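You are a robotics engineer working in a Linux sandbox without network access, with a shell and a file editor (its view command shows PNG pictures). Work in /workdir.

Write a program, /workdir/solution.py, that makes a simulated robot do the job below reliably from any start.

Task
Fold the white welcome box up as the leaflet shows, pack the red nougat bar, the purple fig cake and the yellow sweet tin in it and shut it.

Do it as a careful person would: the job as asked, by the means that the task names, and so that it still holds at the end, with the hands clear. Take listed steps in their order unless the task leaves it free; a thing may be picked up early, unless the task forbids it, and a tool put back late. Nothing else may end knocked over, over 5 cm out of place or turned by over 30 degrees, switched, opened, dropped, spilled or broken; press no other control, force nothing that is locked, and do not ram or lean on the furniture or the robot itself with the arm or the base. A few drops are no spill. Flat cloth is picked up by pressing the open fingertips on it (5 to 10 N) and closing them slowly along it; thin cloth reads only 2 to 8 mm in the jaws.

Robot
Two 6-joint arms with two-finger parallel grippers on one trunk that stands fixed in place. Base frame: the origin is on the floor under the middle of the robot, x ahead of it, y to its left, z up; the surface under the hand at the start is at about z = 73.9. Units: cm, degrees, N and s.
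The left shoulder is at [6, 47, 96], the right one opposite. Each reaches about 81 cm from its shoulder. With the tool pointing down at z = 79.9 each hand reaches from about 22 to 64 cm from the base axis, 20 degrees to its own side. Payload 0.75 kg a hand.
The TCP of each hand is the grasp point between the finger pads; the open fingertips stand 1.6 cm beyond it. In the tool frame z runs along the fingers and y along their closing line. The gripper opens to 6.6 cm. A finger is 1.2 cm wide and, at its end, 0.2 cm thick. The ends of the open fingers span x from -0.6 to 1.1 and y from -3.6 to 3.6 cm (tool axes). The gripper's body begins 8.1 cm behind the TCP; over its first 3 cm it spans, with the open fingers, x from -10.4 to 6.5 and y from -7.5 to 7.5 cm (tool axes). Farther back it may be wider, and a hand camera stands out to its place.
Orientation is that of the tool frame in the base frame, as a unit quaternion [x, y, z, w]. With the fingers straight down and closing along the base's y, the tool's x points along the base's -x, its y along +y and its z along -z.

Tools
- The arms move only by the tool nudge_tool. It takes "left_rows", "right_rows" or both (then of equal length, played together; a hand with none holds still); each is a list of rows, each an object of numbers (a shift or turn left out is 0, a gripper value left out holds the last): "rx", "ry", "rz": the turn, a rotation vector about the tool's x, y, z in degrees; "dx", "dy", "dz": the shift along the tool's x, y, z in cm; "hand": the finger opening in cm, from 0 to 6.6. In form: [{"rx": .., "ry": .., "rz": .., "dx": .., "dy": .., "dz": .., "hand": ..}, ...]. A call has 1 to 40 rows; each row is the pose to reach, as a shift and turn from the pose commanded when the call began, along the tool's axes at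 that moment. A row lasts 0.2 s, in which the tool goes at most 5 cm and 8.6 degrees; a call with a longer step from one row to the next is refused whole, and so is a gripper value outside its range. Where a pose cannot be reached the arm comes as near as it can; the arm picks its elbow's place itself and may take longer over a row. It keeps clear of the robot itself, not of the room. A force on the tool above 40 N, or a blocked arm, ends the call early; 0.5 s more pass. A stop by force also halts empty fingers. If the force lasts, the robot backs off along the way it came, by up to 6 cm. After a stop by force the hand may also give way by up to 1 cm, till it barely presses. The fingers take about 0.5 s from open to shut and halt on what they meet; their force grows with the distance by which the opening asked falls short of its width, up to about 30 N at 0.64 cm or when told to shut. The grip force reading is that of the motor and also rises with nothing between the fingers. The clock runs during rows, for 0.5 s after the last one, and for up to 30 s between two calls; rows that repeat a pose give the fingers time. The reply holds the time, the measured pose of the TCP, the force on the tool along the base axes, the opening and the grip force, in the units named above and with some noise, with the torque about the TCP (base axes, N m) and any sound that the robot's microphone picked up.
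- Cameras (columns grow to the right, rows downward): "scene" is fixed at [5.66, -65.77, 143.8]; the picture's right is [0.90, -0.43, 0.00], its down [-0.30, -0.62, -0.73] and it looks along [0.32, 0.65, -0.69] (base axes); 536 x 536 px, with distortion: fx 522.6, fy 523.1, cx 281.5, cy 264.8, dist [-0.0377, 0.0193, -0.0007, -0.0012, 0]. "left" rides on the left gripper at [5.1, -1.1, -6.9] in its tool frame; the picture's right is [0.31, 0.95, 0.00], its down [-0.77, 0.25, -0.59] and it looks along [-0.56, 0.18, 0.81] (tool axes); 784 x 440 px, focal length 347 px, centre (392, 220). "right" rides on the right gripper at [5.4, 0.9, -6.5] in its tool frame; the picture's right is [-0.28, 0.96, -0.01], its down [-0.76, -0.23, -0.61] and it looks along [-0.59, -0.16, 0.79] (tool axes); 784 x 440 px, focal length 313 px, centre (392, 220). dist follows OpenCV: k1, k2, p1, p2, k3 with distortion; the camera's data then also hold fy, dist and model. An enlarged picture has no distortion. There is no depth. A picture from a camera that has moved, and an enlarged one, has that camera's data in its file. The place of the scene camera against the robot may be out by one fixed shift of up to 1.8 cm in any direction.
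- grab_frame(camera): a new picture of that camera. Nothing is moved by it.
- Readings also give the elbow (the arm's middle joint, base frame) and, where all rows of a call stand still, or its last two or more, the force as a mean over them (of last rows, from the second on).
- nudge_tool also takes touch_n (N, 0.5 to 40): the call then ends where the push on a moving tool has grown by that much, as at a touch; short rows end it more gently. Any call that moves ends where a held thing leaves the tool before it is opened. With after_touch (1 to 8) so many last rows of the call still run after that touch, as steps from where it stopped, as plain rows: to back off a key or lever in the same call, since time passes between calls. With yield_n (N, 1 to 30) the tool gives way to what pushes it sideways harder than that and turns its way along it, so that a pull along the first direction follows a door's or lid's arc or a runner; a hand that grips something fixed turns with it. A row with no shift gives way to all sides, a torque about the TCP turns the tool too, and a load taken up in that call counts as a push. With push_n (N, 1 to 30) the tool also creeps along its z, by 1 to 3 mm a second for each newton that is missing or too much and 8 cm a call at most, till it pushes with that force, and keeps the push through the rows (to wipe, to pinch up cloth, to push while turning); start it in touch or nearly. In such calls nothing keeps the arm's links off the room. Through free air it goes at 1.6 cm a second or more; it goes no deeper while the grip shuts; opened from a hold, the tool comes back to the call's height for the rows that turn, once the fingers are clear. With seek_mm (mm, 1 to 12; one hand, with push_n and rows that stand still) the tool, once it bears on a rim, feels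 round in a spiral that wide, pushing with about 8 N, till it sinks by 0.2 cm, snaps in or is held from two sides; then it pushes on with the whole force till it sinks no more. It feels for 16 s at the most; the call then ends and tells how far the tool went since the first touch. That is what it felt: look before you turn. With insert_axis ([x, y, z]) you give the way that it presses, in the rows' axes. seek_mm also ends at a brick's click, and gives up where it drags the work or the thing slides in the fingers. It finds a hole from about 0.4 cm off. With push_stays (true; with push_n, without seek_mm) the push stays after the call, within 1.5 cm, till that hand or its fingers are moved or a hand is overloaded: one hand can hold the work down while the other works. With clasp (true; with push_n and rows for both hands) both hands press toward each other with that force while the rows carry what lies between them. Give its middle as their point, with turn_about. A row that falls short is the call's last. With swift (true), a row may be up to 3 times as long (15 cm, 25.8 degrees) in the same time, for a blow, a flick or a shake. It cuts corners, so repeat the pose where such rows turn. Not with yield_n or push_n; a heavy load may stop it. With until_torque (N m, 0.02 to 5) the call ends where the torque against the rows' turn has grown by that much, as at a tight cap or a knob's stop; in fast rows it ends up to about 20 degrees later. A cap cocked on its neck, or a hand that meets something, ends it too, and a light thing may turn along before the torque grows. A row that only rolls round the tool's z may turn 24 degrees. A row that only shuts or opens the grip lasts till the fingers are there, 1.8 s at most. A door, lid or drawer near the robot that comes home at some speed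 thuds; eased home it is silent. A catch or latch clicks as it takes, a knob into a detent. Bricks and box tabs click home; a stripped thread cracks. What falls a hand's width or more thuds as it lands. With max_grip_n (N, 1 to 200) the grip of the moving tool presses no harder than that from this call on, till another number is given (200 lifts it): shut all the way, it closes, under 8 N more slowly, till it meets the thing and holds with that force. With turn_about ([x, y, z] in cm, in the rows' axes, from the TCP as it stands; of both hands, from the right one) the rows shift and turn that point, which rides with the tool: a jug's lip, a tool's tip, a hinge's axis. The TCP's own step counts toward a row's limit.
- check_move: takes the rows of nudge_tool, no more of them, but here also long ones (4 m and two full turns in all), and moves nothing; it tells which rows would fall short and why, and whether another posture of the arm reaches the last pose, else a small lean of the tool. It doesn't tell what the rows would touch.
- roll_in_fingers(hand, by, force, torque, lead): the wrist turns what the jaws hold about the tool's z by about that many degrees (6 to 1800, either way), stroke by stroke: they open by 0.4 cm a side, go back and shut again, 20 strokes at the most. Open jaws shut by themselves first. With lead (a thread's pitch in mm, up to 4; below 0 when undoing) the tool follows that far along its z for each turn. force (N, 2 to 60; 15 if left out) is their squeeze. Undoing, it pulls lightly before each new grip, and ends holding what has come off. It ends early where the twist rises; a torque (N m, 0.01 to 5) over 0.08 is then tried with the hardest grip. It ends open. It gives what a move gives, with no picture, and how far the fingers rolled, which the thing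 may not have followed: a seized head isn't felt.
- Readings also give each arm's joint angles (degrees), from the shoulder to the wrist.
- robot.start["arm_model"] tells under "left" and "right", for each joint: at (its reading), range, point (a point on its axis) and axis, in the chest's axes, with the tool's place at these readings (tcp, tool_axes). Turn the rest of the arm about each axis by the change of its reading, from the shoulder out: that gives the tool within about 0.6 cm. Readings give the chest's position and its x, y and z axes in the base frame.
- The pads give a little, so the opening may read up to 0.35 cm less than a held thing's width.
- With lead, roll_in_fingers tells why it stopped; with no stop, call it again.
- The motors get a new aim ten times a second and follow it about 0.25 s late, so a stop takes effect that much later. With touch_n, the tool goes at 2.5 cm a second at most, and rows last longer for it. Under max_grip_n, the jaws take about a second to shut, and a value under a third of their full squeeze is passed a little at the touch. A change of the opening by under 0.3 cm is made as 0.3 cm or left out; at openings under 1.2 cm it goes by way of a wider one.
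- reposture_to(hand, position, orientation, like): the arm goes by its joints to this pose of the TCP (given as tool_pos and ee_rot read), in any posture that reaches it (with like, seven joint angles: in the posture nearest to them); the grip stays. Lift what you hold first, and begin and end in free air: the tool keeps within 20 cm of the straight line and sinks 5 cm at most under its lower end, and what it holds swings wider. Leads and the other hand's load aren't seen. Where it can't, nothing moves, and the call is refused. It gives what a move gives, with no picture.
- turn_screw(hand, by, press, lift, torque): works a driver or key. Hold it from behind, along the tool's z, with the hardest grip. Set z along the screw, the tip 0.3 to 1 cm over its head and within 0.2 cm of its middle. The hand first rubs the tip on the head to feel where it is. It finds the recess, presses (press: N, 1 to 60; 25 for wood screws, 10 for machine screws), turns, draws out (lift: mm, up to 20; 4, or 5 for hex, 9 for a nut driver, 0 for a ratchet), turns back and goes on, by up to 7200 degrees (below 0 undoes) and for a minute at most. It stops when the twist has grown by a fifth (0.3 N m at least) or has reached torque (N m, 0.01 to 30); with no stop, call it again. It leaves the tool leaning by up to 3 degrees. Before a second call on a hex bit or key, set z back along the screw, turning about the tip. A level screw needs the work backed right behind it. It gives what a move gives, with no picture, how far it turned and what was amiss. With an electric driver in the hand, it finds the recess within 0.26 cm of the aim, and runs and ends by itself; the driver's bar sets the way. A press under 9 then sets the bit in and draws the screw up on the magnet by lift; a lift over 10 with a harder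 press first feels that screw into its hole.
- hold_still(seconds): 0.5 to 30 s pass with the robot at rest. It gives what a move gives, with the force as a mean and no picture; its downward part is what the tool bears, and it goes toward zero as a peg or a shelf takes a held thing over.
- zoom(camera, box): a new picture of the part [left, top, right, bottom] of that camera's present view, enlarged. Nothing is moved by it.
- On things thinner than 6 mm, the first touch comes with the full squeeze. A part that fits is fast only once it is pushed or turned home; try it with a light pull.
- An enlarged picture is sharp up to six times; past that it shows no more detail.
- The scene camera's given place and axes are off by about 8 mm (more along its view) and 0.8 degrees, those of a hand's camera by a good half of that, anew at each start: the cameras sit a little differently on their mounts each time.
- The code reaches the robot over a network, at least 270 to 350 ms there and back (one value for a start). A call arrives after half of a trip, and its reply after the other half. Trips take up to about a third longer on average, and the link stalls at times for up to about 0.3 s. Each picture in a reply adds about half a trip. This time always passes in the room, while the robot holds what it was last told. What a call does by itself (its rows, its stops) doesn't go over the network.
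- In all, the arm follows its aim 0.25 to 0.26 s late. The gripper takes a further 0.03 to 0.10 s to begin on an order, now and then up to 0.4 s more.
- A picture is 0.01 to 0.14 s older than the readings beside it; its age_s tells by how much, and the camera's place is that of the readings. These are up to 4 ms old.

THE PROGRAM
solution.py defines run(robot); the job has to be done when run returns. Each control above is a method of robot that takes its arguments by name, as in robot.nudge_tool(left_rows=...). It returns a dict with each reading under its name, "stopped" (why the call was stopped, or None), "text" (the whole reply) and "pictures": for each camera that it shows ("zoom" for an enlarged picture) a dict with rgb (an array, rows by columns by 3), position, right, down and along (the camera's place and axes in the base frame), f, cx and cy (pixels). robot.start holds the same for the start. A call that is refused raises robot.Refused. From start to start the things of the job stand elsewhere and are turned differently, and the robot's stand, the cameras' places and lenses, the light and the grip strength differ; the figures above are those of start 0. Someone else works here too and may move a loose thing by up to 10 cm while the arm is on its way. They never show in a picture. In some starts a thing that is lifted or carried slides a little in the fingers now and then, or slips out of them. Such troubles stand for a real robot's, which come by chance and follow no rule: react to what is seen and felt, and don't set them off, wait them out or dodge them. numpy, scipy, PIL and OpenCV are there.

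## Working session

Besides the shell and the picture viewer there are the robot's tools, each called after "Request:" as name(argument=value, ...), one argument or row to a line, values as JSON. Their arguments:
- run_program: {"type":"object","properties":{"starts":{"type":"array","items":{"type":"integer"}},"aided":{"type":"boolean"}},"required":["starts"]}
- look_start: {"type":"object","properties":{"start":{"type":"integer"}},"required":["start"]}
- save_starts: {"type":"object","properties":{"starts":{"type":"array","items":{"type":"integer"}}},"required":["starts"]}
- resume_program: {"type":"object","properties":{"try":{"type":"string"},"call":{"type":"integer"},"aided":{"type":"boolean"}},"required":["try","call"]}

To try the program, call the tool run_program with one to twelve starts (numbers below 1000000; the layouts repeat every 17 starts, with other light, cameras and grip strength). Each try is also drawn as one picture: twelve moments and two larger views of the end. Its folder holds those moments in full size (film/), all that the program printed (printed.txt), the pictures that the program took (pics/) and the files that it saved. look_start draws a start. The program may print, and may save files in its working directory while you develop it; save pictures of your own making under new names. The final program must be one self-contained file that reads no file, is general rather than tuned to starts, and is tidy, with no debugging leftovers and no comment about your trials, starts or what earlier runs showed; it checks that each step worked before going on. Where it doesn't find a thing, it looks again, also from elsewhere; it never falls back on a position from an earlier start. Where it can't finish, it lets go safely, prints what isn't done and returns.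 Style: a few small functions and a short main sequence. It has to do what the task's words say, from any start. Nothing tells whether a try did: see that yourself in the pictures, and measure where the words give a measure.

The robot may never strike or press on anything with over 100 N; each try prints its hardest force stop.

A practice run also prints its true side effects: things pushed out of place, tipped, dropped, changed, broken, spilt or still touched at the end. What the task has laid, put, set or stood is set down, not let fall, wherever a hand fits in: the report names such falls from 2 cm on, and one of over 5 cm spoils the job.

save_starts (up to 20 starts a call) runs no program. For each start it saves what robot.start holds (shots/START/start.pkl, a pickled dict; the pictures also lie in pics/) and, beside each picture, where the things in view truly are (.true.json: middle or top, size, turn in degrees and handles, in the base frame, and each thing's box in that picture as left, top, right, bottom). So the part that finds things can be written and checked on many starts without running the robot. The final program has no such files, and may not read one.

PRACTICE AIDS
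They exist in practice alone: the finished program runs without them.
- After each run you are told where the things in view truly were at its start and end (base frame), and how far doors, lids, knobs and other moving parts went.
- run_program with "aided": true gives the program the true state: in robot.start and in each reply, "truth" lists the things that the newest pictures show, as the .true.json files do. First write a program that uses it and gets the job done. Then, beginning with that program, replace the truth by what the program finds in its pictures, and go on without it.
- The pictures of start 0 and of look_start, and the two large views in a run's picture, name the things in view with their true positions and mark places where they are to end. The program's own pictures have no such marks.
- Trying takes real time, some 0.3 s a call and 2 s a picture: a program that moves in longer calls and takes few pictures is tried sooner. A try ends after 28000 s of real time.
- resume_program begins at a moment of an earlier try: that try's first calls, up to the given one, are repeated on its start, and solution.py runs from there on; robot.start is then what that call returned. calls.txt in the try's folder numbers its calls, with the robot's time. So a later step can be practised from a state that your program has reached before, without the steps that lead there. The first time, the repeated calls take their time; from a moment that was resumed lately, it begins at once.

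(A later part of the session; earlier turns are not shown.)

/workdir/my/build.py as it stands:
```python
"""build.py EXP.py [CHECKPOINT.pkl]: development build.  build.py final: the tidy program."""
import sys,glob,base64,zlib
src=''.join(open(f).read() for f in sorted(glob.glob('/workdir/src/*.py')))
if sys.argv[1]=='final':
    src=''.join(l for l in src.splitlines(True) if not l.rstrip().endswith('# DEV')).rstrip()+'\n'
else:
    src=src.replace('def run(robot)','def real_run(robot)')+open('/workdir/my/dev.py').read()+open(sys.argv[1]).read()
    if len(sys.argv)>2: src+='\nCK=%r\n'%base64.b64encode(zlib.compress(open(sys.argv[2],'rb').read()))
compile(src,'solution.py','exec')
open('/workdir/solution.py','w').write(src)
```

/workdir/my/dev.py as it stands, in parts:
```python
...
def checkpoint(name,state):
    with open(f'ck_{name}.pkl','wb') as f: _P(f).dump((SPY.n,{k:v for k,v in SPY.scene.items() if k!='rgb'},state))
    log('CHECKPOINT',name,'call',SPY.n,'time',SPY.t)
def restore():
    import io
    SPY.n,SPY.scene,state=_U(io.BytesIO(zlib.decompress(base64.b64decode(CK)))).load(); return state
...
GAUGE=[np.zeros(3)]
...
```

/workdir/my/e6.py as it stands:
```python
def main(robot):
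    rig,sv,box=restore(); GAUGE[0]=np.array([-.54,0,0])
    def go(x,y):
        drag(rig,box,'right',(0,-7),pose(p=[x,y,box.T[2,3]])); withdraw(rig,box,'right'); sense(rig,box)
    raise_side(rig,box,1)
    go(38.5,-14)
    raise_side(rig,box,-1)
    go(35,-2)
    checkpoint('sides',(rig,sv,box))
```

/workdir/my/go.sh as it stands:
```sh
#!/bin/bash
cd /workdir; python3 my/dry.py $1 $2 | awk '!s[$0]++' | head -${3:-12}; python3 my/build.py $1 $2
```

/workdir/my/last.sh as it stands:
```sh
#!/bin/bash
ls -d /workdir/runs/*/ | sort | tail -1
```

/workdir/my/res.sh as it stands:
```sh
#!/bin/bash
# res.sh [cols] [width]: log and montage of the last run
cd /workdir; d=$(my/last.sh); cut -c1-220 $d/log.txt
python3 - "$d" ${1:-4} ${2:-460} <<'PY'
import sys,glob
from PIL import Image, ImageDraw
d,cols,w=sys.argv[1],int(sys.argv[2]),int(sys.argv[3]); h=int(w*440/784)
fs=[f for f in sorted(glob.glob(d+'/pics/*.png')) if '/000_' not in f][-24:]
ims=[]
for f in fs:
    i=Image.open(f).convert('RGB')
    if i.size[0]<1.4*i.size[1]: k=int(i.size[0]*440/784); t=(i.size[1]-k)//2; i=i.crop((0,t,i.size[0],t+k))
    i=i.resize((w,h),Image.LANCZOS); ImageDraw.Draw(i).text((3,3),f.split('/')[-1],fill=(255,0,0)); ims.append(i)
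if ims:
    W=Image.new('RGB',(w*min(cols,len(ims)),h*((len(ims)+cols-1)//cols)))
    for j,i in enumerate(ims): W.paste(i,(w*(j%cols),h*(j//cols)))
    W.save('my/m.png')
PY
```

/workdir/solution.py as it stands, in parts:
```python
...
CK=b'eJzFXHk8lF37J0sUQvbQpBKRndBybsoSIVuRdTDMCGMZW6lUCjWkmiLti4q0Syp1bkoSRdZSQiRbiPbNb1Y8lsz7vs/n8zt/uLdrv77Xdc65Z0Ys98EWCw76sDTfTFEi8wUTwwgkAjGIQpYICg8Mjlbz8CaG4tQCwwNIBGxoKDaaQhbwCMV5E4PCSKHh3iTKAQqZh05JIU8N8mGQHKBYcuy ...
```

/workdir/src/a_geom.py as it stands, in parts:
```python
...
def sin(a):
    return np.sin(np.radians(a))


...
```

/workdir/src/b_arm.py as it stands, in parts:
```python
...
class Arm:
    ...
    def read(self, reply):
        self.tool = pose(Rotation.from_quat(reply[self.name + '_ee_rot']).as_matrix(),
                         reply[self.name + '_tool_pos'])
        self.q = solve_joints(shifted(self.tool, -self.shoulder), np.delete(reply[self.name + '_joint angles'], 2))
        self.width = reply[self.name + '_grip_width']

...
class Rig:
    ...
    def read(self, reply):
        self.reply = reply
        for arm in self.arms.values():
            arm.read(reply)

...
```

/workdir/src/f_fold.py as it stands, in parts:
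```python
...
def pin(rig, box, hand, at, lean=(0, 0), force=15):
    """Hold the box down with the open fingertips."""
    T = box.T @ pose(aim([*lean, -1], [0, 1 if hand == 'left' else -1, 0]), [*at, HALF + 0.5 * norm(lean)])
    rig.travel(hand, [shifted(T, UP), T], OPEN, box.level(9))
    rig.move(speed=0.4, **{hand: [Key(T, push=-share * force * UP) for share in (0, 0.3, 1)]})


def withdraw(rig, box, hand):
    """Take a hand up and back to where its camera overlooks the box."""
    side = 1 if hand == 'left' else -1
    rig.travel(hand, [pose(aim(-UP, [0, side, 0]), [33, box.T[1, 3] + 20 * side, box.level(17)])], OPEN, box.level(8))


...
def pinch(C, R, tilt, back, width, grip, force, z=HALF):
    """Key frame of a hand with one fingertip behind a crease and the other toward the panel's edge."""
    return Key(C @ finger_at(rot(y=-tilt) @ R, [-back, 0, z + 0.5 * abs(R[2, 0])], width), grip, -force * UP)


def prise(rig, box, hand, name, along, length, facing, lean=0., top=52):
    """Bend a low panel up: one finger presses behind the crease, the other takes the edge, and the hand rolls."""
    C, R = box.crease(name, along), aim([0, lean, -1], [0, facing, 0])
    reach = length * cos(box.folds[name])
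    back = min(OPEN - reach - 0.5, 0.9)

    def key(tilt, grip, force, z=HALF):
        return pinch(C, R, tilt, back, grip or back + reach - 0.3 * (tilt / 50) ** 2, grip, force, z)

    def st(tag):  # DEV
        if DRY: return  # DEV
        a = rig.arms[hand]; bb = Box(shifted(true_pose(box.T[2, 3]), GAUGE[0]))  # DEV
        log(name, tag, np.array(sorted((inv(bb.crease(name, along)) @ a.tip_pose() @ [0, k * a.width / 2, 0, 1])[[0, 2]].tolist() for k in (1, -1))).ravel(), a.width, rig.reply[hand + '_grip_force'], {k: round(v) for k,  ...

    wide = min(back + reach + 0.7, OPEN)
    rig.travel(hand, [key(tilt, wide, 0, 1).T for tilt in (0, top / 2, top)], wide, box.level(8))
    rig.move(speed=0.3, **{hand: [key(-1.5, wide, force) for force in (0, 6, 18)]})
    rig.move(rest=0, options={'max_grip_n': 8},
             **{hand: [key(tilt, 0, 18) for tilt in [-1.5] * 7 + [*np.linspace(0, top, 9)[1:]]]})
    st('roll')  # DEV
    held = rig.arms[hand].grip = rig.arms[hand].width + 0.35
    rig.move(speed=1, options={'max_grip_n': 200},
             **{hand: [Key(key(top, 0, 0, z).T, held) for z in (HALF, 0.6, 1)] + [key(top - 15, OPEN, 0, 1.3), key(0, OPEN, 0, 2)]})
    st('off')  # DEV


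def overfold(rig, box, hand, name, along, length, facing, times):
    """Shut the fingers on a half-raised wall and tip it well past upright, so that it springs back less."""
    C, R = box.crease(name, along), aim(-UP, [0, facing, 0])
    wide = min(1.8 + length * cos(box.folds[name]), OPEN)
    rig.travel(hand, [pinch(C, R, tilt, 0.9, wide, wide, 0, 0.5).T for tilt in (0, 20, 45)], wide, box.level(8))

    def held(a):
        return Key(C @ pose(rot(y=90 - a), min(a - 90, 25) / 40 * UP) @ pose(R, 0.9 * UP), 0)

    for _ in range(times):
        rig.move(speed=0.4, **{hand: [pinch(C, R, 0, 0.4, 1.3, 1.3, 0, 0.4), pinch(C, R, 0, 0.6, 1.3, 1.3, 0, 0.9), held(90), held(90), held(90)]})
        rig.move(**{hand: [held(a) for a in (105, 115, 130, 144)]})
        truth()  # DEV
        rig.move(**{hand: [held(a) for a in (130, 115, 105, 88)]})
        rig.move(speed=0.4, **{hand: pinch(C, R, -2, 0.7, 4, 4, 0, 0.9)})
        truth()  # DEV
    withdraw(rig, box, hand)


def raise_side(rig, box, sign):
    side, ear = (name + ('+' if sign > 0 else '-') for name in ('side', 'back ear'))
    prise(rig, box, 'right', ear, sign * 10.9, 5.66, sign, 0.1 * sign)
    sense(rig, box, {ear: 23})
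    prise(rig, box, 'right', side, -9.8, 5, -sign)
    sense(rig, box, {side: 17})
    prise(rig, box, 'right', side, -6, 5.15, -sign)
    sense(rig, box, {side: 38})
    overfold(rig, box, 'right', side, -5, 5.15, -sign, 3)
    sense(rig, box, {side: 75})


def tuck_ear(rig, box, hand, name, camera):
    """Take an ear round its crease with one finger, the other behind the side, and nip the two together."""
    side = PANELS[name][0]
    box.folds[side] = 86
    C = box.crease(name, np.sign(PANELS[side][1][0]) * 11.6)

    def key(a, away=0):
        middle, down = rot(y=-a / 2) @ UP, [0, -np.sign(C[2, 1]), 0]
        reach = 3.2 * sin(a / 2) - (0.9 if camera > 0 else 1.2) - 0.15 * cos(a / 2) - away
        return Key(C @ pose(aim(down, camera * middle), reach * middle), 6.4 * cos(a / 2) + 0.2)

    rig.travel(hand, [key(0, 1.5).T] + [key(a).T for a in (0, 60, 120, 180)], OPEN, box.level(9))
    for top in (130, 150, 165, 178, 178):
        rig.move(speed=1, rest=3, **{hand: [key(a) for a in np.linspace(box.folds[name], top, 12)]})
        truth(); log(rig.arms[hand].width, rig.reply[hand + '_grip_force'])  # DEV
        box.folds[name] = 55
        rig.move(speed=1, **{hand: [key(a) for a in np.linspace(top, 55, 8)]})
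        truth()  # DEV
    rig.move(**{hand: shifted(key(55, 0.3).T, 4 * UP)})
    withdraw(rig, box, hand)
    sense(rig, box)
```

Request:
resume_program(
  try="034_start11",
  call=72,
  aided=true,
)

```text
start 11: the program ran to its end; ended at 273 s after 54 calls; force stops 1, the hardest at 40 N; side effects: gift right side is still touched; gift right back ear is still touched; picture: runs/039_start11/film.png
truly, at the start (base frame, cm): white welcome box middle [31.9, -5.5, 73.8], turned -180.0 degrees; red nougat bar middle [23.4, 24.8, 74.6], turned -79.0 degrees; white welcome box inside top [31.9, -5.7, 74.0], turned -180.0 degrees; purple fig cake middle [32.1, 43.4, 74.7], turned -91.0 degrees; yellow sweet tin middle [33.0, 29.5, 74.7], turned 93.0 degrees; white welcome box left side middle [42.6, -5.5, 73.8], turned to -0.0 degrees (shut 90.0, open 0.0); white welcome box front wall middle [31.9, 5.7, 73.8], turned to -0.0 degrees (shut 90.0, open 0.0); white welcome box left front ear middle [42.6, 5.7, 73.8], turned to -0.0 degrees (shut 90.0, open 0.0); white welcome box wall top middle [31.9, 8.6, 73.8], turned to -0.0 degrees (shut 90.0, open 0.0); white welcome box back wall middle [31.9, -16.8, 73.8], turned to -0.0 degrees (shut 90.0, open 0.0); white welcome box right side middle [21.2, -5.5, 73.8], turned to -0.0 degrees (shut 90.0, open 0.0); white welcome box left back ear middle [42.6, -16.7, 73.8], turned to 0.0 degrees (shut 90.0, open 0.0); white welcome box inner wall middle [31.9, 11.4, 73.8], turned to -0.0 degrees (shut 90.0, open 0.0); white welcome box right front ear middle [21.2, 5.7, 73.8], turned to -0.0 degrees (shut 90.0, open 0.0); tennis ball middle [55.2, 31.5, 77.4], turned 118.0 degrees; white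 welcome box right back ear middle [21.2, -16.7, 73.8], turned to 0.0 degrees (shut 90.0, open 0.0)
truly, at the end (base frame, cm): white welcome box middle [38.4, -13.4, 73.9], turned -179.0 degrees; red nougat bar middle [23.4, 24.8, 74.6], turned -79.0 degrees; white welcome box inside top [38.4, -13.6, 74.0], turned -179.0 degrees; purple fig cake middle [32.1, 43.4, 74.7], turned -91.0 degrees; yellow sweet tin middle [33.0, 29.5, 74.7], turned 93.0 degrees; white welcome box right back ear middle [27.9, -23.7, 76.1], turned to 51.2 degrees (shut 90.0, open 0.0); white welcome box right side middle [27.6, -13.6, 73.8], turned to -0.0 degrees (shut 90.0, open 0.0); white welcome box back wall middle [38.6, -24.6, 73.9], turned to 0.1 degrees (shut 90.0, open 0.0); white welcome box right lid wing middle [29.1, -35.9, 73.9], turned to 1.3 degrees (shut 90.0, open 0.0); white welcome box lid middle [38.8, -35.3, 73.9], turned to -0.1 degrees (shut 90.0, open 0.0); white welcome box left back ear middle [47.1, -24.4, 76.4], turned to 4.4 degrees (shut 90.0, open 0.0); white welcome box right front ear middle [27.4, -2.4, 73.9], turned to 0.9 degrees (shut 90.0, open 0.0); white welcome box left side middle [47.0, -13.2, 76.4], turned to 77.8 degrees (shut 90.0, open 0.0); white welcome box front wall middle [38.1, -2.2, 73.9], turned to 0.1 degrees (shut 90.0, open 0.0); white welcome box left lid wing middle [48.5, -35.5, 73.9], turned to 0.1 degrees (shut 90.0, open 0.0); white welcome box wall top middle [38.1, 0.7, 73.9], turned to 0.6 degrees (shut 90.0, open 0.0)
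truly, parts that move: white welcome box left side turns from 90 (shut) to 0 (open) degrees: -0 at the start, -0.1 to 138.8 on the way, 77.8 at the end; white welcome box front wall turns from 90 (shut) to 0 (open) degrees: -0 at the start, -0 to 1 on the way, 0.1 at the end; white welcome box left front ear turns from 90 (shut) to 0 (open) degrees: -0 at the start, -5.7 to -0 on the way, -1.1 at the end; white welcome box wall top turns from 90 (shut) to 0 (open) degrees: -0 at the start, -0.1 to 0.7 on the way, 0.6 at the end; white welcome box back wall turns from 90 (shut) to 0 (open) degrees: -0 at the start, -0.6 to 1.9 on the way, 0.1 at the end; white welcome box right side turns from 90 (shut) to 0 (open) degrees: -0 at the start, -0.1 to 2.9 on the way, -0 at the end; white welcome box left back ear turns from 90 (shut) to 0 (open) degrees: 0 at the start, -5.7 to 54.8 on the way, 4.4 at the end; white welcome box inner wall turns from 90 (shut) to 0 (open) degrees: -0 at the start, -0.1 to 0.1 on the way, 0.1 at the end
```

```bash
cd /workdir && my/res.sh 4 460
```

```text
back ear+ roll [-0.55  0.24  3.16  4.71] 5.81 7.1 {'back ear+': 55}
back ear+ off [-0.31  1.96  6.28  1.98] 6.59 0.0 {'back ear+': 24}
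   TRUTH #80 163s [34.7, -14.2, 73.9] 2.0 0 backE+=24
side+ roll [0.31 0.15 3.24 3.61] 4.54 5.9 {'back ear+': 36, 'side+': 43}
side+ off [-0.19  2.08  6.39  2.06] 6.59 0.0 {'back ear+': 24, 'side+': 17}
   TRUTH #88 183s [34.1, -14.1, 73.9] 1.0 0 side+=17 backE+=24 backE-=1
side+ roll [-0.12  0.3   2.78  3.75] 4.5 7.5 {'back ear+': 24, 'side+': 69}
side+ off [0.12 2.   6.71 2.01] 6.59 0.0 {'back ear+': 24, 'side+': 32}
   TRUTH #95 199s [33.1, -14.2, 73.9] 0.0 0 front=1 side+=32 backE+=24 backE-=1
   TRUTH #98 210s [34.0, -13.7, 73.8] -1.0 0 side+=139 frontE+=-4 backE+=-4
   TRUTH #100 216s [33.6, -13.8, 73.9] -1.0 0 side+=73 frontE+=-1 backE+=6
   TRUTH #102 222s [32.9, -13.8, 74.3] 0.0 3 side+=137 frontE+=-5 backE+=-5 side-=3
   TRUTH #104 228s [33.1, -13.9, 73.9] 0.0 0 side+=76 frontE+=-1 backE+=5 side-=1
   TRUTH #106 235s [32.9, -13.7, 74.3] 0.0 3 side+=138 frontE+=-6 backE+=-6 side-=3
   TRUTH #108 240s [33.1, -13.9, 73.9] 0.0 0 side+=78 frontE+=-1 backE+=4 side-=1
   TRUTH #112 244s [33.1, -13.9, 73.9] 0.0 0 side+=78 backE+=4 side-=1 wing-=1
   TRUTH #120 256s [38.3, -13.6, 73.9] 1.0 0 side+=78 backE+=4 side-=1 wing-=1
   !! 124 stopped in row 16 (right hand): the force on the tool passed its limit at 40 N (the readings are from after the stop); the commanded pose is now the measured one
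 + [*np.linspace(0, top, 9)[1:]]]})
             ^^^^^^^^^^^^^^^^^^^^^^^^^^^^^^^^^^^^^^^^^^^^^^^^^^^^^^^^^^^^^^^^^^^^^^^^^^^^^^^^^^^^
  File "solution.py", line 275, in move
    self.send({h: [(self.arms[h].aim_at(q, push), grip) for q, push, grip in rows[1:] + rows[-1:] * rest]
    ~~~~~~~~~^^^^^^^^^^^^^^^^^^^^^^^^^^^^^^^^^^^^^^^^^^^^^^^^^^^^^^^^^^^^^^^^^^^^^^^^^^^^^^^^^^^^^^^^^^^^
               for h, rows in plan.items()}, options)
               ^^^^^^^^^^^^^^^^^^^^^^^^^^^^^^^^^^^^^^
  File "solution.py", line 294, in send
    played = played[self.play(hands, played[:40], options):]
                    ~~~~~~~~~^^^^^^^^^^^^^^^^^^^^^^^^^^^^^
  File "solution.py", line 312, in play
    raise Failed(reason)
<run_path>.Failed: stopped in row 16 (right hand): the force on the tool passed its limit at 40 N (the readings are from after the stop); the commanded pose is now the measured one

   TRUTH #126 272s [38.4, -13.4, 73.9] 1.0 0 side+=78 backE+=4 backE-=51 wing-=1
```

```bash
cd /workdir && python3 - <<'EOF'
import numpy as np
np.set_printoptions(precision=1,suppress=True,linewidth=200)
for r in ('035','037','038','039'):
    A=np.loadtxt(f'runs/{r}_start11/servo.txt'); A=A[(A[:,0]==0)&(A[:,21]<-5)]
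    for a in A[::(3 if r=='035' else 1)]: print(r,'q',a[7:13].round(),'push',a[21],'F',a[22:25])
EOF
```

```text
035 q [  29.   36.   99.    1.   41. -154.] push -15.0 F [-6.  -3.1 12.1]
035 q [  37.   42.   86.  -19.   61. -134.] push -15.0 F [-7.9 -6.  14.6]
035 q [  46.   60.   60.  -34.   94. -129.] push -15.0 F [-11.7 -11.3  17.8]
035 q [ 48.  25. 123.   4.  45.  44.] push -10.0 F [-6.8 -4.9 15.6]
035 q [ 58.  39. 102.  -8.  76.  66.] push -10.0 F [-5.1 -7.2 15.2]
035 q [63. 45. 82. 13. 59. 56.] push -15.0 F [-3.8 -5.8 14.2]
035 q [ 55.  34. 109.  58.  31.   3.] push -15.0 F [ 3.5  5.2 13.7]
037 q [ 36.  43.  85.   0.  50. -55.] push -18.0 F [ 0.8  0.1 10.2]
037 q [ 36.  42.  86.   0.  50. -55.] push -18.0 F [ 5.8  3.7 14.7]
037 q [  55.   37.  121. -106.   37.   61.] push -18.0 F [2.  2.5 5.7]
037 q [ 15.  31. 110.  -0.  38. -76.] push -18.0 F [-1.5 -0.3 16.6]
037 q [ 15.  30. 111.  -1.  37. -76.] push -18.0 F [ 6.2  2.  16.8]
037 q [ 20.  22. 132. -56.   7. -18.] push -18.0 F [-2.6  1.5 12.2]
037 q [  1.  19. 134.   2.  24.  -4.] push -18.0 F [-0.6 -2.4 21.7]
037 q [  2.  19. 134.   2.  24.  -3.] push -18.0 F [-1.8 -0.5 24.1]
037 q [ 34.  36. 120. -46.  62.  68.] push -18.0 F [-5.8 -1.7 15.8]
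038 q [  31.   34.  104.   -3.   34. -147.] push -18.0 F [ 4.1  3.8 14.5]
038 q [  31.   34.  103.   -3.   35. -147.] push -18.0 F [-1.2 -1.9 13.4]
038 q [  48.   59.   64.  -38.   91. -125.] push -18.0 F [-11.6 -10.8  22.3]
038 q [ 32.  39.  93.   0.  47. -62.] push -18.0 F [ 1.9  0.6 13.3]
038 q [ 32.  39.  94.   0.  46. -62.] push -18.0 F [ 5.7  3.1 17.4]
038 q [  49.   33.  129. -120.   37.   70.] push -18.0 F [ 6.5  2.1 16.9]
038 q [ 36.  41.  90.   0.  48. -56.] push -18.0 F [ 3.   2.  12.6]
038 q [ 36.  40.  91.   0.  47. -56.] push -18.0 F [ 3.7  1.6 14.7]
038 q [  54.   34.  124. -109.   37.   62.] push -18.0 F [ 8.2  3.7 15.9]
038 q [ 45.  27. 118.  -1.  33. -50.] push -14.0 F [-0.5 -0.3 14.5]
038 q [ 40.  33. 105.  -1.  39. -51.] push -14.0 F [-10.6  -4.6  14.3]
038 q [ 41.  23. 128.   9.  31.  29.] push -18.0 F [ 1.9  1.5 20.3]
038 q [ 42.  23. 127.   9.  32.  29.] push -18.0 F [-4.4 -5.9 17.9]
038 q [ 60.  47.  91. -20.  87.  67.] push -18.0 F [-10.  -14.   31.7]
039 q [  31.   34.  104.   -3.   34. -147.] push -18.0 F [ 4.1  3.8 14.5]
039 q [  48.   59.   64.  -38.   91. -125.] push -18.0 F [-12.4 -10.1  24.4]
039 q [ 32.  39.  93.   0.  46. -62.] push -18.0 F [-1.1 -0.2 15.2]
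039 q [  48.   33.  129. -120.   37.   70.] push -18.0 F [ 6.7  2.1 17.3]
039 q [ 36.  41.  89.   0.  48. -57.] push -18.0 F [-2.7 -1.6 13.6]
039 q [  54.   35.  123. -109.   37.   62.] push -18.0 F [ 6.5  2.5 18.5]
039 q [ 45.  28. 116.  -1.  34. -45.] push -14.0 F [-1.  -1.1 17.2]
039 q [ 40.  33. 105.  -1.  39. -51.] push -14.0 F [-11.2  -3.8  16.2]
039 q [ 42.  23. 128.  10.  31.  31.] push -18.0 F [-0.1  0.4 16.9]
039 q [ 59.  44.  94. -17.  83.  67.] push -18.0 F [4.6 8.2 3. ]
039 q [ 59.  44.  94. -17.  83.  67.] push -18.0 F [4.4 8.  2. ]
```

```bash
cd /workdir && python3 - <<'EOF'
s=open('src/f_fold.py').read()
s=s.replace("z + 0.5 * abs(R[2, 0])], width)","z + 0.5 * abs(R[2, 0]) + 0.15 * sin(tilt)], width)")
s=s.replace("facing, lean=0., top=52):","facing, press, lean=0., top=52):")
s=s.replace("for force in (0, 6, 18)]","for force in (0, 5, press)]").replace("options={'max_grip_n': 8}","options={'max_grip_n': press / 2}").replace("key(tilt, 0, 18)","key(tilt, 0, press)")
s=s.replace("5.66, sign, 0.1 * sign)","5.66, sign, 11, 0.1 * sign)").replace("5, -sign)","5, -sign, 16)")
s=s.replace("(105, 115, 130, 144)","(105, 115, 130, 142)")
open('src/f_fold.py','w').write(s)
EOF
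grep -n "prise(" src/f_fold.py; my/go.sh my/e6.py runs/034_start11/ck_mid.pkl 50 | grep -i "plat\|room\|fail\|table=[-0]"
```

```text
42:def prise(rig, box, hand, name, along, length, facing, press, lean=0., top=52):
89:    prise(rig, box, 'right', ear, sign * 10.9, 5.66, sign, 11, 0.1 * sign)
91:    prise(rig, box, 'right', side, -9.8, 5, -sign, 16)
93:    prise(rig, box, 'right', side, -6, 5.15, -sign, 16)
raise_side>overfold r 15 table=0.7 body=0.8floor 
raise_side>overfold r 11 table=0.7 leaf=2.4 body=0.8floor 
```

Request:
resume_program(
  try="034_start11",
  call=72,
  aided=true,
)

```text
start 11: the program ran to its end; ended at 363 s after 96 calls; force stops 0; side effects: none; picture: runs/040_start11/film.png
truly, at the start (base frame, cm): white welcome box middle [31.9, -5.5, 73.8], turned -180.0 degrees; red nougat bar middle [23.4, 24.8, 74.6], turned -79.0 degrees; white welcome box inside top [31.9, -5.7, 74.0], turned -180.0 degrees; purple fig cake middle [32.1, 43.4, 74.7], turned -91.0 degrees; yellow sweet tin middle [33.0, 29.5, 74.7], turned 93.0 degrees; white welcome box left side middle [42.6, -5.5, 73.8], turned to -0.0 degrees (shut 90.0, open 0.0); white welcome box front wall middle [31.9, 5.7, 73.8], turned to -0.0 degrees (shut 90.0, open 0.0); white welcome box left front ear middle [42.6, 5.7, 73.8], turned to -0.0 degrees (shut 90.0, open 0.0); white welcome box wall top middle [31.9, 8.6, 73.8], turned to -0.0 degrees (shut 90.0, open 0.0); white welcome box back wall middle [31.9, -16.8, 73.8], turned to -0.0 degrees (shut 90.0, open 0.0); white welcome box right side middle [21.2, -5.5, 73.8], turned to -0.0 degrees (shut 90.0, open 0.0); white welcome box left back ear middle [42.6, -16.7, 73.8], turned to 0.0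 degrees (shut 90.0, open 0.0); white welcome box inner wall middle [31.9, 11.4, 73.8], turned to -0.0 degrees (shut 90.0, open 0.0); white welcome box right front ear middle [21.2, 5.7, 73.8], turned to -0.0 degrees (shut 90.0, open 0.0); tennis ball middle [55.2, 31.5, 77.4], turned 118.0 degrees; white welcome box right back ear middle [21.2, -16.7, 73.8], turned to 0.0 degrees (shut 90.0, open 0.0)
truly, at the end (base frame, cm): white welcome box middle [36.2, -2.6, 73.9], turned 176.0 degrees; red nougat bar middle [23.4, 24.8, 74.6], turned -79.0 degrees; white welcome box inside top [36.2, -2.8, 74.0], turned 176.0 degrees; purple fig cake middle [32.1, 43.4, 74.7], turned -91.0 degrees; yellow sweet tin middle [33.0, 29.5, 74.7], turned 93.0 degrees; white welcome box lid middle [34.7, -24.5, 73.9], turned to -0.0 degrees (shut 90.0, open 0.0); white welcome box right back ear middle [27.2, -13.2, 76.4], turned to 9.8 degrees (shut 90.0, open 0.0); white welcome box back wall middle [35.4, -13.8, 73.9], turned to 0.0 degrees (shut 90.0, open 0.0); white welcome box right lid wing middle [25.0, -24.2, 73.9], turned to 1.1 degrees (shut 90.0, open 0.0); white welcome box left back ear middle [44.1, -14.4, 76.3], turned to 0.5 degrees (shut 90.0, open 0.0); white welcome box left lid wing middle [44.3, -25.5, 73.9], turned to 1.4 degrees (shut 90.0, open 0.0); white welcome box lid flap middle [34.0, -34.7, 73.9], turned to 0.0 degrees (shut 90.0, open 0.0); white welcome box right side middle [27.5, -2.1, 76.3], turned to 76.6 degrees (shut 90.0, open 0.0); white welcome box left side middle [44.9, -3.2, 76.3], turned to 76.5 degrees (shut 90.0, open 0.0); tennis ball middle [55.2, 31.5, 77.4], turned 118.0 degrees; white welcome box inner wall middle [37.3, 14.3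, 73.9], turned to 0.6 degrees (shut 90.0, open 0.0)
truly, parts that move: white welcome box left side turns from 90 (shut) to 0 (open) degrees: -0 at the start, -0 to 138.2 on the way, 76.5 at the end; white welcome box front wall turns from 90 (shut) to 0 (open) degrees: -0 at the start, -0.1 to 0.8 on the way, 0.1 at the end; white welcome box left front ear turns from 90 (shut) to 0 (open) degrees: -0 at the start, -4.3 to -0 on the way, -1.1 at the end; white welcome box wall top turns from 90 (shut) to 0 (open) degrees: -0 at the start, -0 to 0.6 on the way, 0.5 at the end; white welcome box back wall turns from 90 (shut) to 0 (open) degrees: -0 at the start, -2.6 to 1 on the way, 0 at the end; white welcome box right side turns from 90 (shut) to 0 (open) degrees: -0 at the start, -0 to 136.7 on the way, 76.6 at the end; white welcome box left back ear turns from 90 (shut) to 0 (open) degrees: 0 at the start, -3.9 to 4.6 on the way, 0.5 at the end; white welcome box inner wall turns from 90 (shut) to 0 (open) degrees: -0 at the start, -0 to 0.7 on the way, 0.6 at the end
```

```bash
cd /workdir && my/res.sh 4 460 | grep -v "TRUTH.*side.=1[0-9][0-9]\| off "
```

```text
back ear+ roll [0.02 0.38 2.17 3.03] 3.41 0.0 {'back ear+': 4}
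   TRUTH #80 163s [34.9, -14.1, 73.9] 0.0 0 backE+=3
side+ roll [-0.57  0.38  0.26  1.32] 1.26 0.1 {'back ear+': 5, 'side+': 8}
   TRUTH #88 184s [34.8, -14.2, 73.9] 0.0 0 side+=8 backE+=5 backE-=1
side+ roll [-0.06  0.27  3.02  3.92] 4.77 6.6 {'back ear+': 5, 'side+': 58}
   TRUTH #95 200s [34.2, -14.3, 73.9] -1.0 0 side+=25 backE+=5 backE-=1
   TRUTH #100 217s [35.3, -13.4, 73.9] -3.0 0 side+=73 frontE+=-1 backE-=1
   TRUTH #104 229s [34.3, -13.4, 73.9] -2.0 0 side+=76 frontE+=-1 side-=1
   TRUTH #108 241s [34.2, -13.4, 73.9] -2.0 0 side+=78 frontE+=-1 side-=1
   TRUTH #112 244s [34.2, -13.4, 73.9] -2.0 0 side+=78 frontE+=-1 side-=1
   TRUTH #120 258s [38.7, -13.9, 73.9] -1.0 0 side+=78 side-=1
back ear- roll [-0.38  0.35  3.18  4.84] 5.73 6.8 {'back ear-': 56, 'side+': 78}
   TRUTH #128 275s [38.7, -13.8, 73.9] -2.0 0 side+=77 backE-=25
side- roll [-0.85  0.34  2.38  4.28] 5.1 8.2 {'back ear-': 41, 'side-': 56, 'side+': 77}
   TRUTH #136 293s [39.1, -14.1, 73.9] -3.0 0 side+=77 wing+=1 side-=24 backE-=25 wing-=1
side- roll [-0.96  0.41  1.74  3.65] 4.22 4.4 {'back ear-': 25, 'side-': 88, 'side+': 77}
   TRUTH #143 307s [39.8, -14.3, 73.9] -2.0 0 side+=77 side-=44 backE-=25 wing-=1
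   TRUTH #148 323s [39.9, -14.5, 73.9] -3.0 0 side+=77 side-=70 backE-=15 wing-=1
   TRUTH #152 333s [39.8, -14.7, 73.9] -3.0 0 side+=77 side-=74 frontE-=-1 backE-=10 wing-=1
   TRUTH #156 344s [39.9, -14.8, 73.9] -3.0 0 side+=76 side-=77 frontE-=-1 backE-=10 wing-=1
   TRUTH #160 347s [39.9, -14.8, 73.9] -3.0 0 side+=76 wing+=1 side-=77 backE-=10 wing-=1
   TRUTH #168 362s [36.2, -2.6, 73.9] -4.0 0 side+=76 wing+=1 side-=77 backE-=10 wing-=1
CHECKPOINT sides call 168 time 361.6
   TRUTH #168 362s [36.2, -2.6, 73.9] -4.0 0 side+=76 wing+=1 side-=77 backE-=10 wing-=1
```

```bash
cd /workdir
cat > my/e7.py <<'EOF'
def main(robot):
    rig,sv,box=restore(); GAUGE[0]=np.array([-.54,0,0])
    pin(rig,box,'right',(0,-17),(0,.2))
    for s in '+-': tuck_ear(rig,box,'left','front ear'+s,-1)
    checkpoint('fears',(rig,sv,box))
EOF
my/go.sh my/e7.py runs/040_start11/ck_sides.pkl 50
```

```text
ir/my/dry.py", line 59, in <module>
    try: main(None)
         ~~~~^^^^^^
  File "<string>", line 4, in main
  File "/workdir/solution.py", line 777, in tuck_ear
    rig.travel(hand, [key(0, 1.5).T] + [key(a).T for a in (0, 60, 120, 180)], OPEN, box.level(9))
    ~~~~~~~~~~^^^^^^^^^^^^^^^^^^^^^^^^^^^^^^^^^^^^^^^^^^^^^^^^^^^^^^^^^^^^^^^^^^^^^^^^^^^^^^^^^^^
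  File "/workdir/solution.py", line 283, in travel
    self.move(**{hand: [start, Key(end, grip, speed=4, q=q), poses[0]]})
    ~~~~~~~~~^^^^^^^^^^^^^^^^^^^^^^^^^^^^^^^^^^^^^^^^^^^^^^^^^^^^^^^^^^^
  File "/workdir/solution.py", line 274, in move
    raise Failed(f'the {h} arm cannot reach a pose')
Failed: the left arm cannot reach a pose

time [4.800000000000001]
```

```bash
cd /workdir && python3 - <<'EOF'
s=open('src/f_fold.py').read()
s=s.replace("[0, -np.sign(C[2, 1]), 0]","[-0.27, -np.sign(C[2, 1]), 0]").replace("* 11.6)","* 11.4)")
s=s.replace("for top in (130, 150, 165, 178, 178):","for top in (150, 178, 178):")
open('src/f_fold.py','w').write(s)
EOF
cat > my/e7.py <<'EOF'
def main(robot):
    rig,sv,box=restore(); GAUGE[0]=np.array([-.54,0,0])
    pin(rig,box,'right',(0,-17),(0,.2))
    for s in '+-': tuck_ear(rig,box,'left','front ear'+s,-1)
    withdraw(rig,box,'right')
    pin(rig,box,'left',(0,12),(0,-.3))
    for s in '+-': tuck_ear(rig,box,'right','back ear'+s,-1)
    withdraw(rig,box,'left'); sense(rig,box)
    checkpoint('ears',(rig,sv,box))
EOF
my/go.sh my/e7.py runs/040_start11/ck_sides.pkl 50
```

```text
tuck_ear>travel l 33 leaf=-1.3 
tuck_ear l 27 leaf=-0.6 
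1.8564418886561327 0.0
tuck_ear l 16 leaf=1.6 
tuck_ear l 26 leaf=1.3 
0.31169540119861505 0.0
tuck_ear l 16 leaf=1.3 
tuck_ear l 3 leaf=2.2 
tuck_ear>travel l 18 plat=1.0 
tuck_ear l 27 plat=1.7 
tuck_ear l 26 plat=2.8 
tuck_ear l 16 plat=2.8 
pin>travel l 9 fing=-0.4front ear- 
tuck_ear>travel r 18 leaf=0.4 
tuck_ear r 27 leaf=1.2 
1.8564418886561327 0.1
tuck_ear r 26 leaf=2.6 
0.31169540119861505 0.1
tuck_ear r 16 leaf=2.6 
tuck_ear>travel r 19 plat=-0.4 
tuck_ear r 27 plat=0.5 
tuck_ear r 16 plat=2.0 
tuck_ear r 26 plat=1.6 
tuck_ear r 16 plat=1.6 
tuck_ear r 3 plat=2.2 
tuck_ear>withdraw>travel r 14 plat=2.3 
withdraw>travel l 10 fing=-0.3front ear- 
-- ears 180s
time [179.59999999999994]
```

```bash
cd /workdir && sed -i "s/'back ear'+s,-1)/'back ear'+s,1)/; s/(0,12),(0,-.3)/(0,13),(0,-.3)/" my/e7.py && my/go.sh my/e7.py runs/040_start11/ck_sides.pkl 50 | tail -n +12
```

```text
tuck_ear l 16 plat=2.8 
pin>travel l 9 fing=0.2front ear- 
tuck_ear>travel r 19 leaf=-3.0 
tuck_ear r 27 leaf=-2.2 
1.8564418886561327 0.1
tuck_ear r 16 leaf=-0.3 
tuck_ear r 26 leaf=-0.3 
0.31169540119861505 0.1
tuck_ear r 3 leaf=0.3 
tuck_ear>withdraw>travel r 21 leaf=1.2 
tuck_ear>travel r 18 plat=-1.7 
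Traceback (most recent call last):
  File "/workdir/my/dry.py", line 59, in <module>
    try: main(None)
         ~~~~^^^^^^
  File "<string>", line 7, in main
  File "/workdir/solution.py", line 779, in tuck_ear
    rig.move(speed=1, rest=3, **{hand: [key(a) for a in np.linspace(box.folds[name], top, 12)]})
    ~~~~~~~~^^^^^^^^^^^^^^^^^^^^^^^^^^^^^^^^^^^^^^^^^^^^^^^^^^^^^^^^^^^^^^^^^^^^^^^^^^^^^^^^^^^^
  File "/workdir/solution.py", line 274, in move
    raise Failed(f'the {h} arm cannot reach a pose')
Failed: the right arm cannot reach a pose

time [142.49999999999997]
```

Request:
resume_program(
  try="040_start11",
  call=168,
  aided=true,
)

```text
start 11: the program ran to its end; ended at 517 s after 48 calls; force stops 0; side effects: gift front is still touched; picture: runs/041_start11/film.png
truly, at the start (base frame, cm): white welcome box middle [31.9, -5.5, 73.8], turned -180.0 degrees; red nougat bar middle [23.4, 24.8, 74.6], turned -79.0 degrees; white welcome box inside top [31.9, -5.7, 74.0], turned -180.0 degrees; purple fig cake middle [32.1, 43.4, 74.7], turned -91.0 degrees; yellow sweet tin middle [33.0, 29.5, 74.7], turned 93.0 degrees; white welcome box left side middle [42.6, -5.5, 73.8], turned to -0.0 degrees (shut 90.0, open 0.0); white welcome box front wall middle [31.9, 5.7, 73.8], turned to -0.0 degrees (shut 90.0, open 0.0); white welcome box left front ear middle [42.6, 5.7, 73.8], turned to -0.0 degrees (shut 90.0, open 0.0); white welcome box wall top middle [31.9, 8.6, 73.8], turned to -0.0 degrees (shut 90.0, open 0.0); white welcome box back wall middle [31.9, -16.8, 73.8], turned to -0.0 degrees (shut 90.0, open 0.0); white welcome box right side middle [21.2, -5.5, 73.8], turned to -0.0 degrees (shut 90.0, open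 0.0); white welcome box left back ear middle [42.6, -16.7, 73.8], turned to 0.0 degrees (shut 90.0, open 0.0); white welcome box inner wall middle [31.9, 11.4, 73.8], turned to -0.0 degrees (shut 90.0, open 0.0); white welcome box right front ear middle [21.2, 5.7, 73.8], turned to -0.0 degrees (shut 90.0, open 0.0); tennis ball middle [55.2, 31.5, 77.4], turned 118.0 degrees; white welcome box right back ear middle [21.2, -16.7, 73.8], turned to 0.0 degrees (shut 90.0, open 0.0)
truly, at the end (base frame, cm): white welcome box middle [36.4, -2.9, 73.9], turned 175.0 degrees; red nougat bar middle [23.4, 24.8, 74.6], turned -79.0 degrees; white welcome box inside top [36.4, -3.1, 74.0], turned 175.0 degrees; purple fig cake middle [32.1, 43.4, 74.7], turned -91.0 degrees; yellow sweet tin middle [33.0, 29.5, 74.7], turned 93.0 degrees; white welcome box wall top middle [37.6, 11.2, 73.8], turned to 0.5 degrees (shut 90.0, open 0.0); white welcome box front wall middle [37.4, 8.3, 73.8], turned to -0.0 degrees (shut 90.0, open 0.0); white welcome box inner wall middle [37.8, 14.0, 73.9], turned to 0.6 degrees (shut 90.0, open 0.0); white welcome box right back ear middle [27.3, -13.3, 76.5], turned to 9.9 degrees (shut 90.0, open 0.0); white welcome box left front ear middle [42.9, 4.4, 76.9], turned to 99.3 degrees (shut 90.0, open 0.0); white welcome box right front ear middle [31.2, 5.4, 77.0], turned to 99.7 degrees (shut 90.0, open 0.0); white welcome box right side middle [27.7, -2.2, 76.4], turned to 77.2 degrees (shut 90.0, open 0.0); white welcome box back wall middle [35.5, -14.1, 73.9], turned to -0.2 degrees (shut 90.0, open 0.0); white welcome box right lid wing middle [24.9, -24.3, 73.9], turned to 1.0 degrees (shut 90.0, open 0.0); white welcome box left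 side middle [45.1, -3.6, 76.4], turned to 78.2 degrees (shut 90.0, open 0.0); white welcome box left back ear middle [41.7, -11.2, 76.9], turned to 100.2 degrees (shut 90.0, open 0.0)
truly, parts that move: white welcome box left side turns from 90 (shut) to 0 (open) degrees: -0 at the start, -0 to 138.2 on the way, 78.2 at the end; white welcome box front wall turns from 90 (shut) to 0 (open) degrees: -0 at the start, -0.1 to 0.8 on the way, -0 at the end; white welcome box left front ear turns from 90 (shut) to 0 (open) degrees: -0 at the start, -4.3 to 172 on the way, 99.3 at the end; white welcome box wall top turns from 90 (shut) to 0 (open) degrees: -0 at the start, -0 to 0.6 on the way, 0.5 at the end; white welcome box back wall turns from 90 (shut) to 0 (open) degrees: -0 at the start, -2.6 to 1 on the way, -0.2 at the end; white welcome box right side turns from 90 (shut) to 0 (open) degrees: -0 at the start, -0 to 136.7 on the way, 77.2 at the end; white welcome box left back ear turns from 90 (shut) to 0 (open) degrees: 0 at the start, -3.9 to 172 on the way, 100.2 at the end; white welcome box inner wall turns from 90 (shut) to 0 (open) degrees: -0 at the start, -0 to 0.7 on the way, 0.6 at the end
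```

```bash
cd /workdir && my/res.sh 3 600
```

```text
   TRUTH #174 384s [36.2, -2.6, 73.9] -4.0 0 side+=77 frontE+=146 wing+=1 backE-=10 wing-=1
1.9 0.5
   TRUTH #175 388s [36.2, -2.6, 73.9] -4.0 0 side+=81 frontE+=80 wing+=1 backE-=10 wing-=1
   TRUTH #176 394s [36.3, -2.7, 73.9] -4.0 0 side+=84 frontE+=172 wing+=1 backE-=10 wing-=1
0.53 11.4
   TRUTH #177 398s [36.3, -2.7, 73.9] -4.0 0 side+=82 frontE+=94 wing+=1 backE-=10 wing-=1
   TRUTH #178 404s [36.3, -2.7, 73.9] -4.0 0 side+=84 frontE+=172 wing+=1 backE-=10 wing-=1
0.51 11.5
   TRUTH #179 409s [36.3, -2.7, 73.9] -4.0 0 side+=82 frontE+=99 wing+=1 backE-=10 wing-=1
   TRUTH #184 414s [36.3, -2.7, 73.9] -4.0 0 side+=78 wing+=1 side-=77 frontE-=-1 backE-=10 wing-=1
   TRUTH #187 427s [36.3, -2.7, 73.9] -4.0 0 wing+=1 side-=89 frontE-=146 backE-=10 wing-=1
1.7 0.4
   TRUTH #188 431s [36.3, -2.7, 73.9] -4.0 0 wing+=1 side-=81 frontE-=78 backE-=10 wing-=1
   TRUTH #189 437s [36.4, -2.7, 73.8] -5.0 0 wing+=1 side-=88 frontE-=172 backE-=10 wing-=1
0.54 13.2
   TRUTH #190 442s [36.4, -2.7, 73.9] -5.0 0 wing+=1 side-=81 frontE-=94 backE-=10 wing-=1
   TRUTH #191 448s [36.4, -2.7, 73.8] -5.0 0 wing+=1 side-=87 frontE-=172 backE-=10 wing-=1
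0.54 12.8
   TRUTH #192 452s [36.4, -2.7, 73.9] -5.0 0 wing+=1 side-=80 frontE-=100 backE-=10 wing-=1
   TRUTH #197 457s [36.4, -2.7, 73.9] -5.0 0 side+=78 wing+=1 side-=77 frontE-=100 backE-=10 wing-=1
   TRUTH #203 478s [36.3, -2.9, 73.9] -5.0 0 side+=80 frontE+=99 backE+=148 wing+=1 side-=77 frontE-=100 backE-=10
1.84 0.0
   TRUTH #204 482s [36.3, -2.9, 73.9] -5.0 0 side+=83 frontE+=99 backE+=78 wing+=1 side-=77 frontE-=100
   TRUTH #205 489s [36.4, -2.9, 73.9] -5.0 0 side+=84 frontE+=99 backE+=172 wing+=1 side-=77 frontE-=100 backE-=10
0.54 13.3
   TRUTH #206 493s [36.4, -2.9, 73.9] -5.0 0 side+=82 frontE+=99 backE+=96 wing+=1 side-=77 frontE-=100
   TRUTH #207 499s [36.4, -2.9, 73.9] -5.0 0 side+=85 frontE+=99 backE+=172 wing+=1 side-=77 frontE-=100 backE-=10
0.54 11.8
   TRUTH #208 503s [36.4, -2.9, 73.9] -5.0 0 side+=82 frontE+=99 backE+=100 wing+=1 side-=77 frontE-=100
   TRUTH #214 510s [36.4, -2.9, 73.9] -5.0 0 side+=78 frontE+=99 side-=77 frontE-=100 backE-=10 wing-=1
Traceback (most recent call last):
  File "solution.py", line 832, in run
    try: main(SPY)
         ~~~~^^^^^
  File "solution.py", line 875, in main
    for s in '+-': tuck_ear(rig,box,'right','back ear'+s,1)
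                   ~~~~~~~~^^^^^^^^^^^^^^^^^^^^^^^^^^^^^^^^
  File "solution.py", line 779, in tuck_ear
    rig.move(speed=1, rest=3, **{hand: [key(a) for a in np.linspace(box.folds[name], top, 12)]})
    ~~~~~~~~^^^^^^^^^^^^^^^^^^^^^^^^^^^^^^^^^^^^^^^^^^^^^^^^^^^^^^^^^^^^^^^^^^^^^^^^^^^^^^^^^^^^
  File "solution.py", line 274, in move
    raise Failed(f'the {h} arm cannot reach a pose')
<run_path>.Failed: the right arm cannot reach a pose

   TRUTH #216 517s [36.4, -2.9, 73.9] -5.0 0 side+=78 frontE+=99 backE+=100 side-=77 frontE-=100 backE-=10 wing-=1
```

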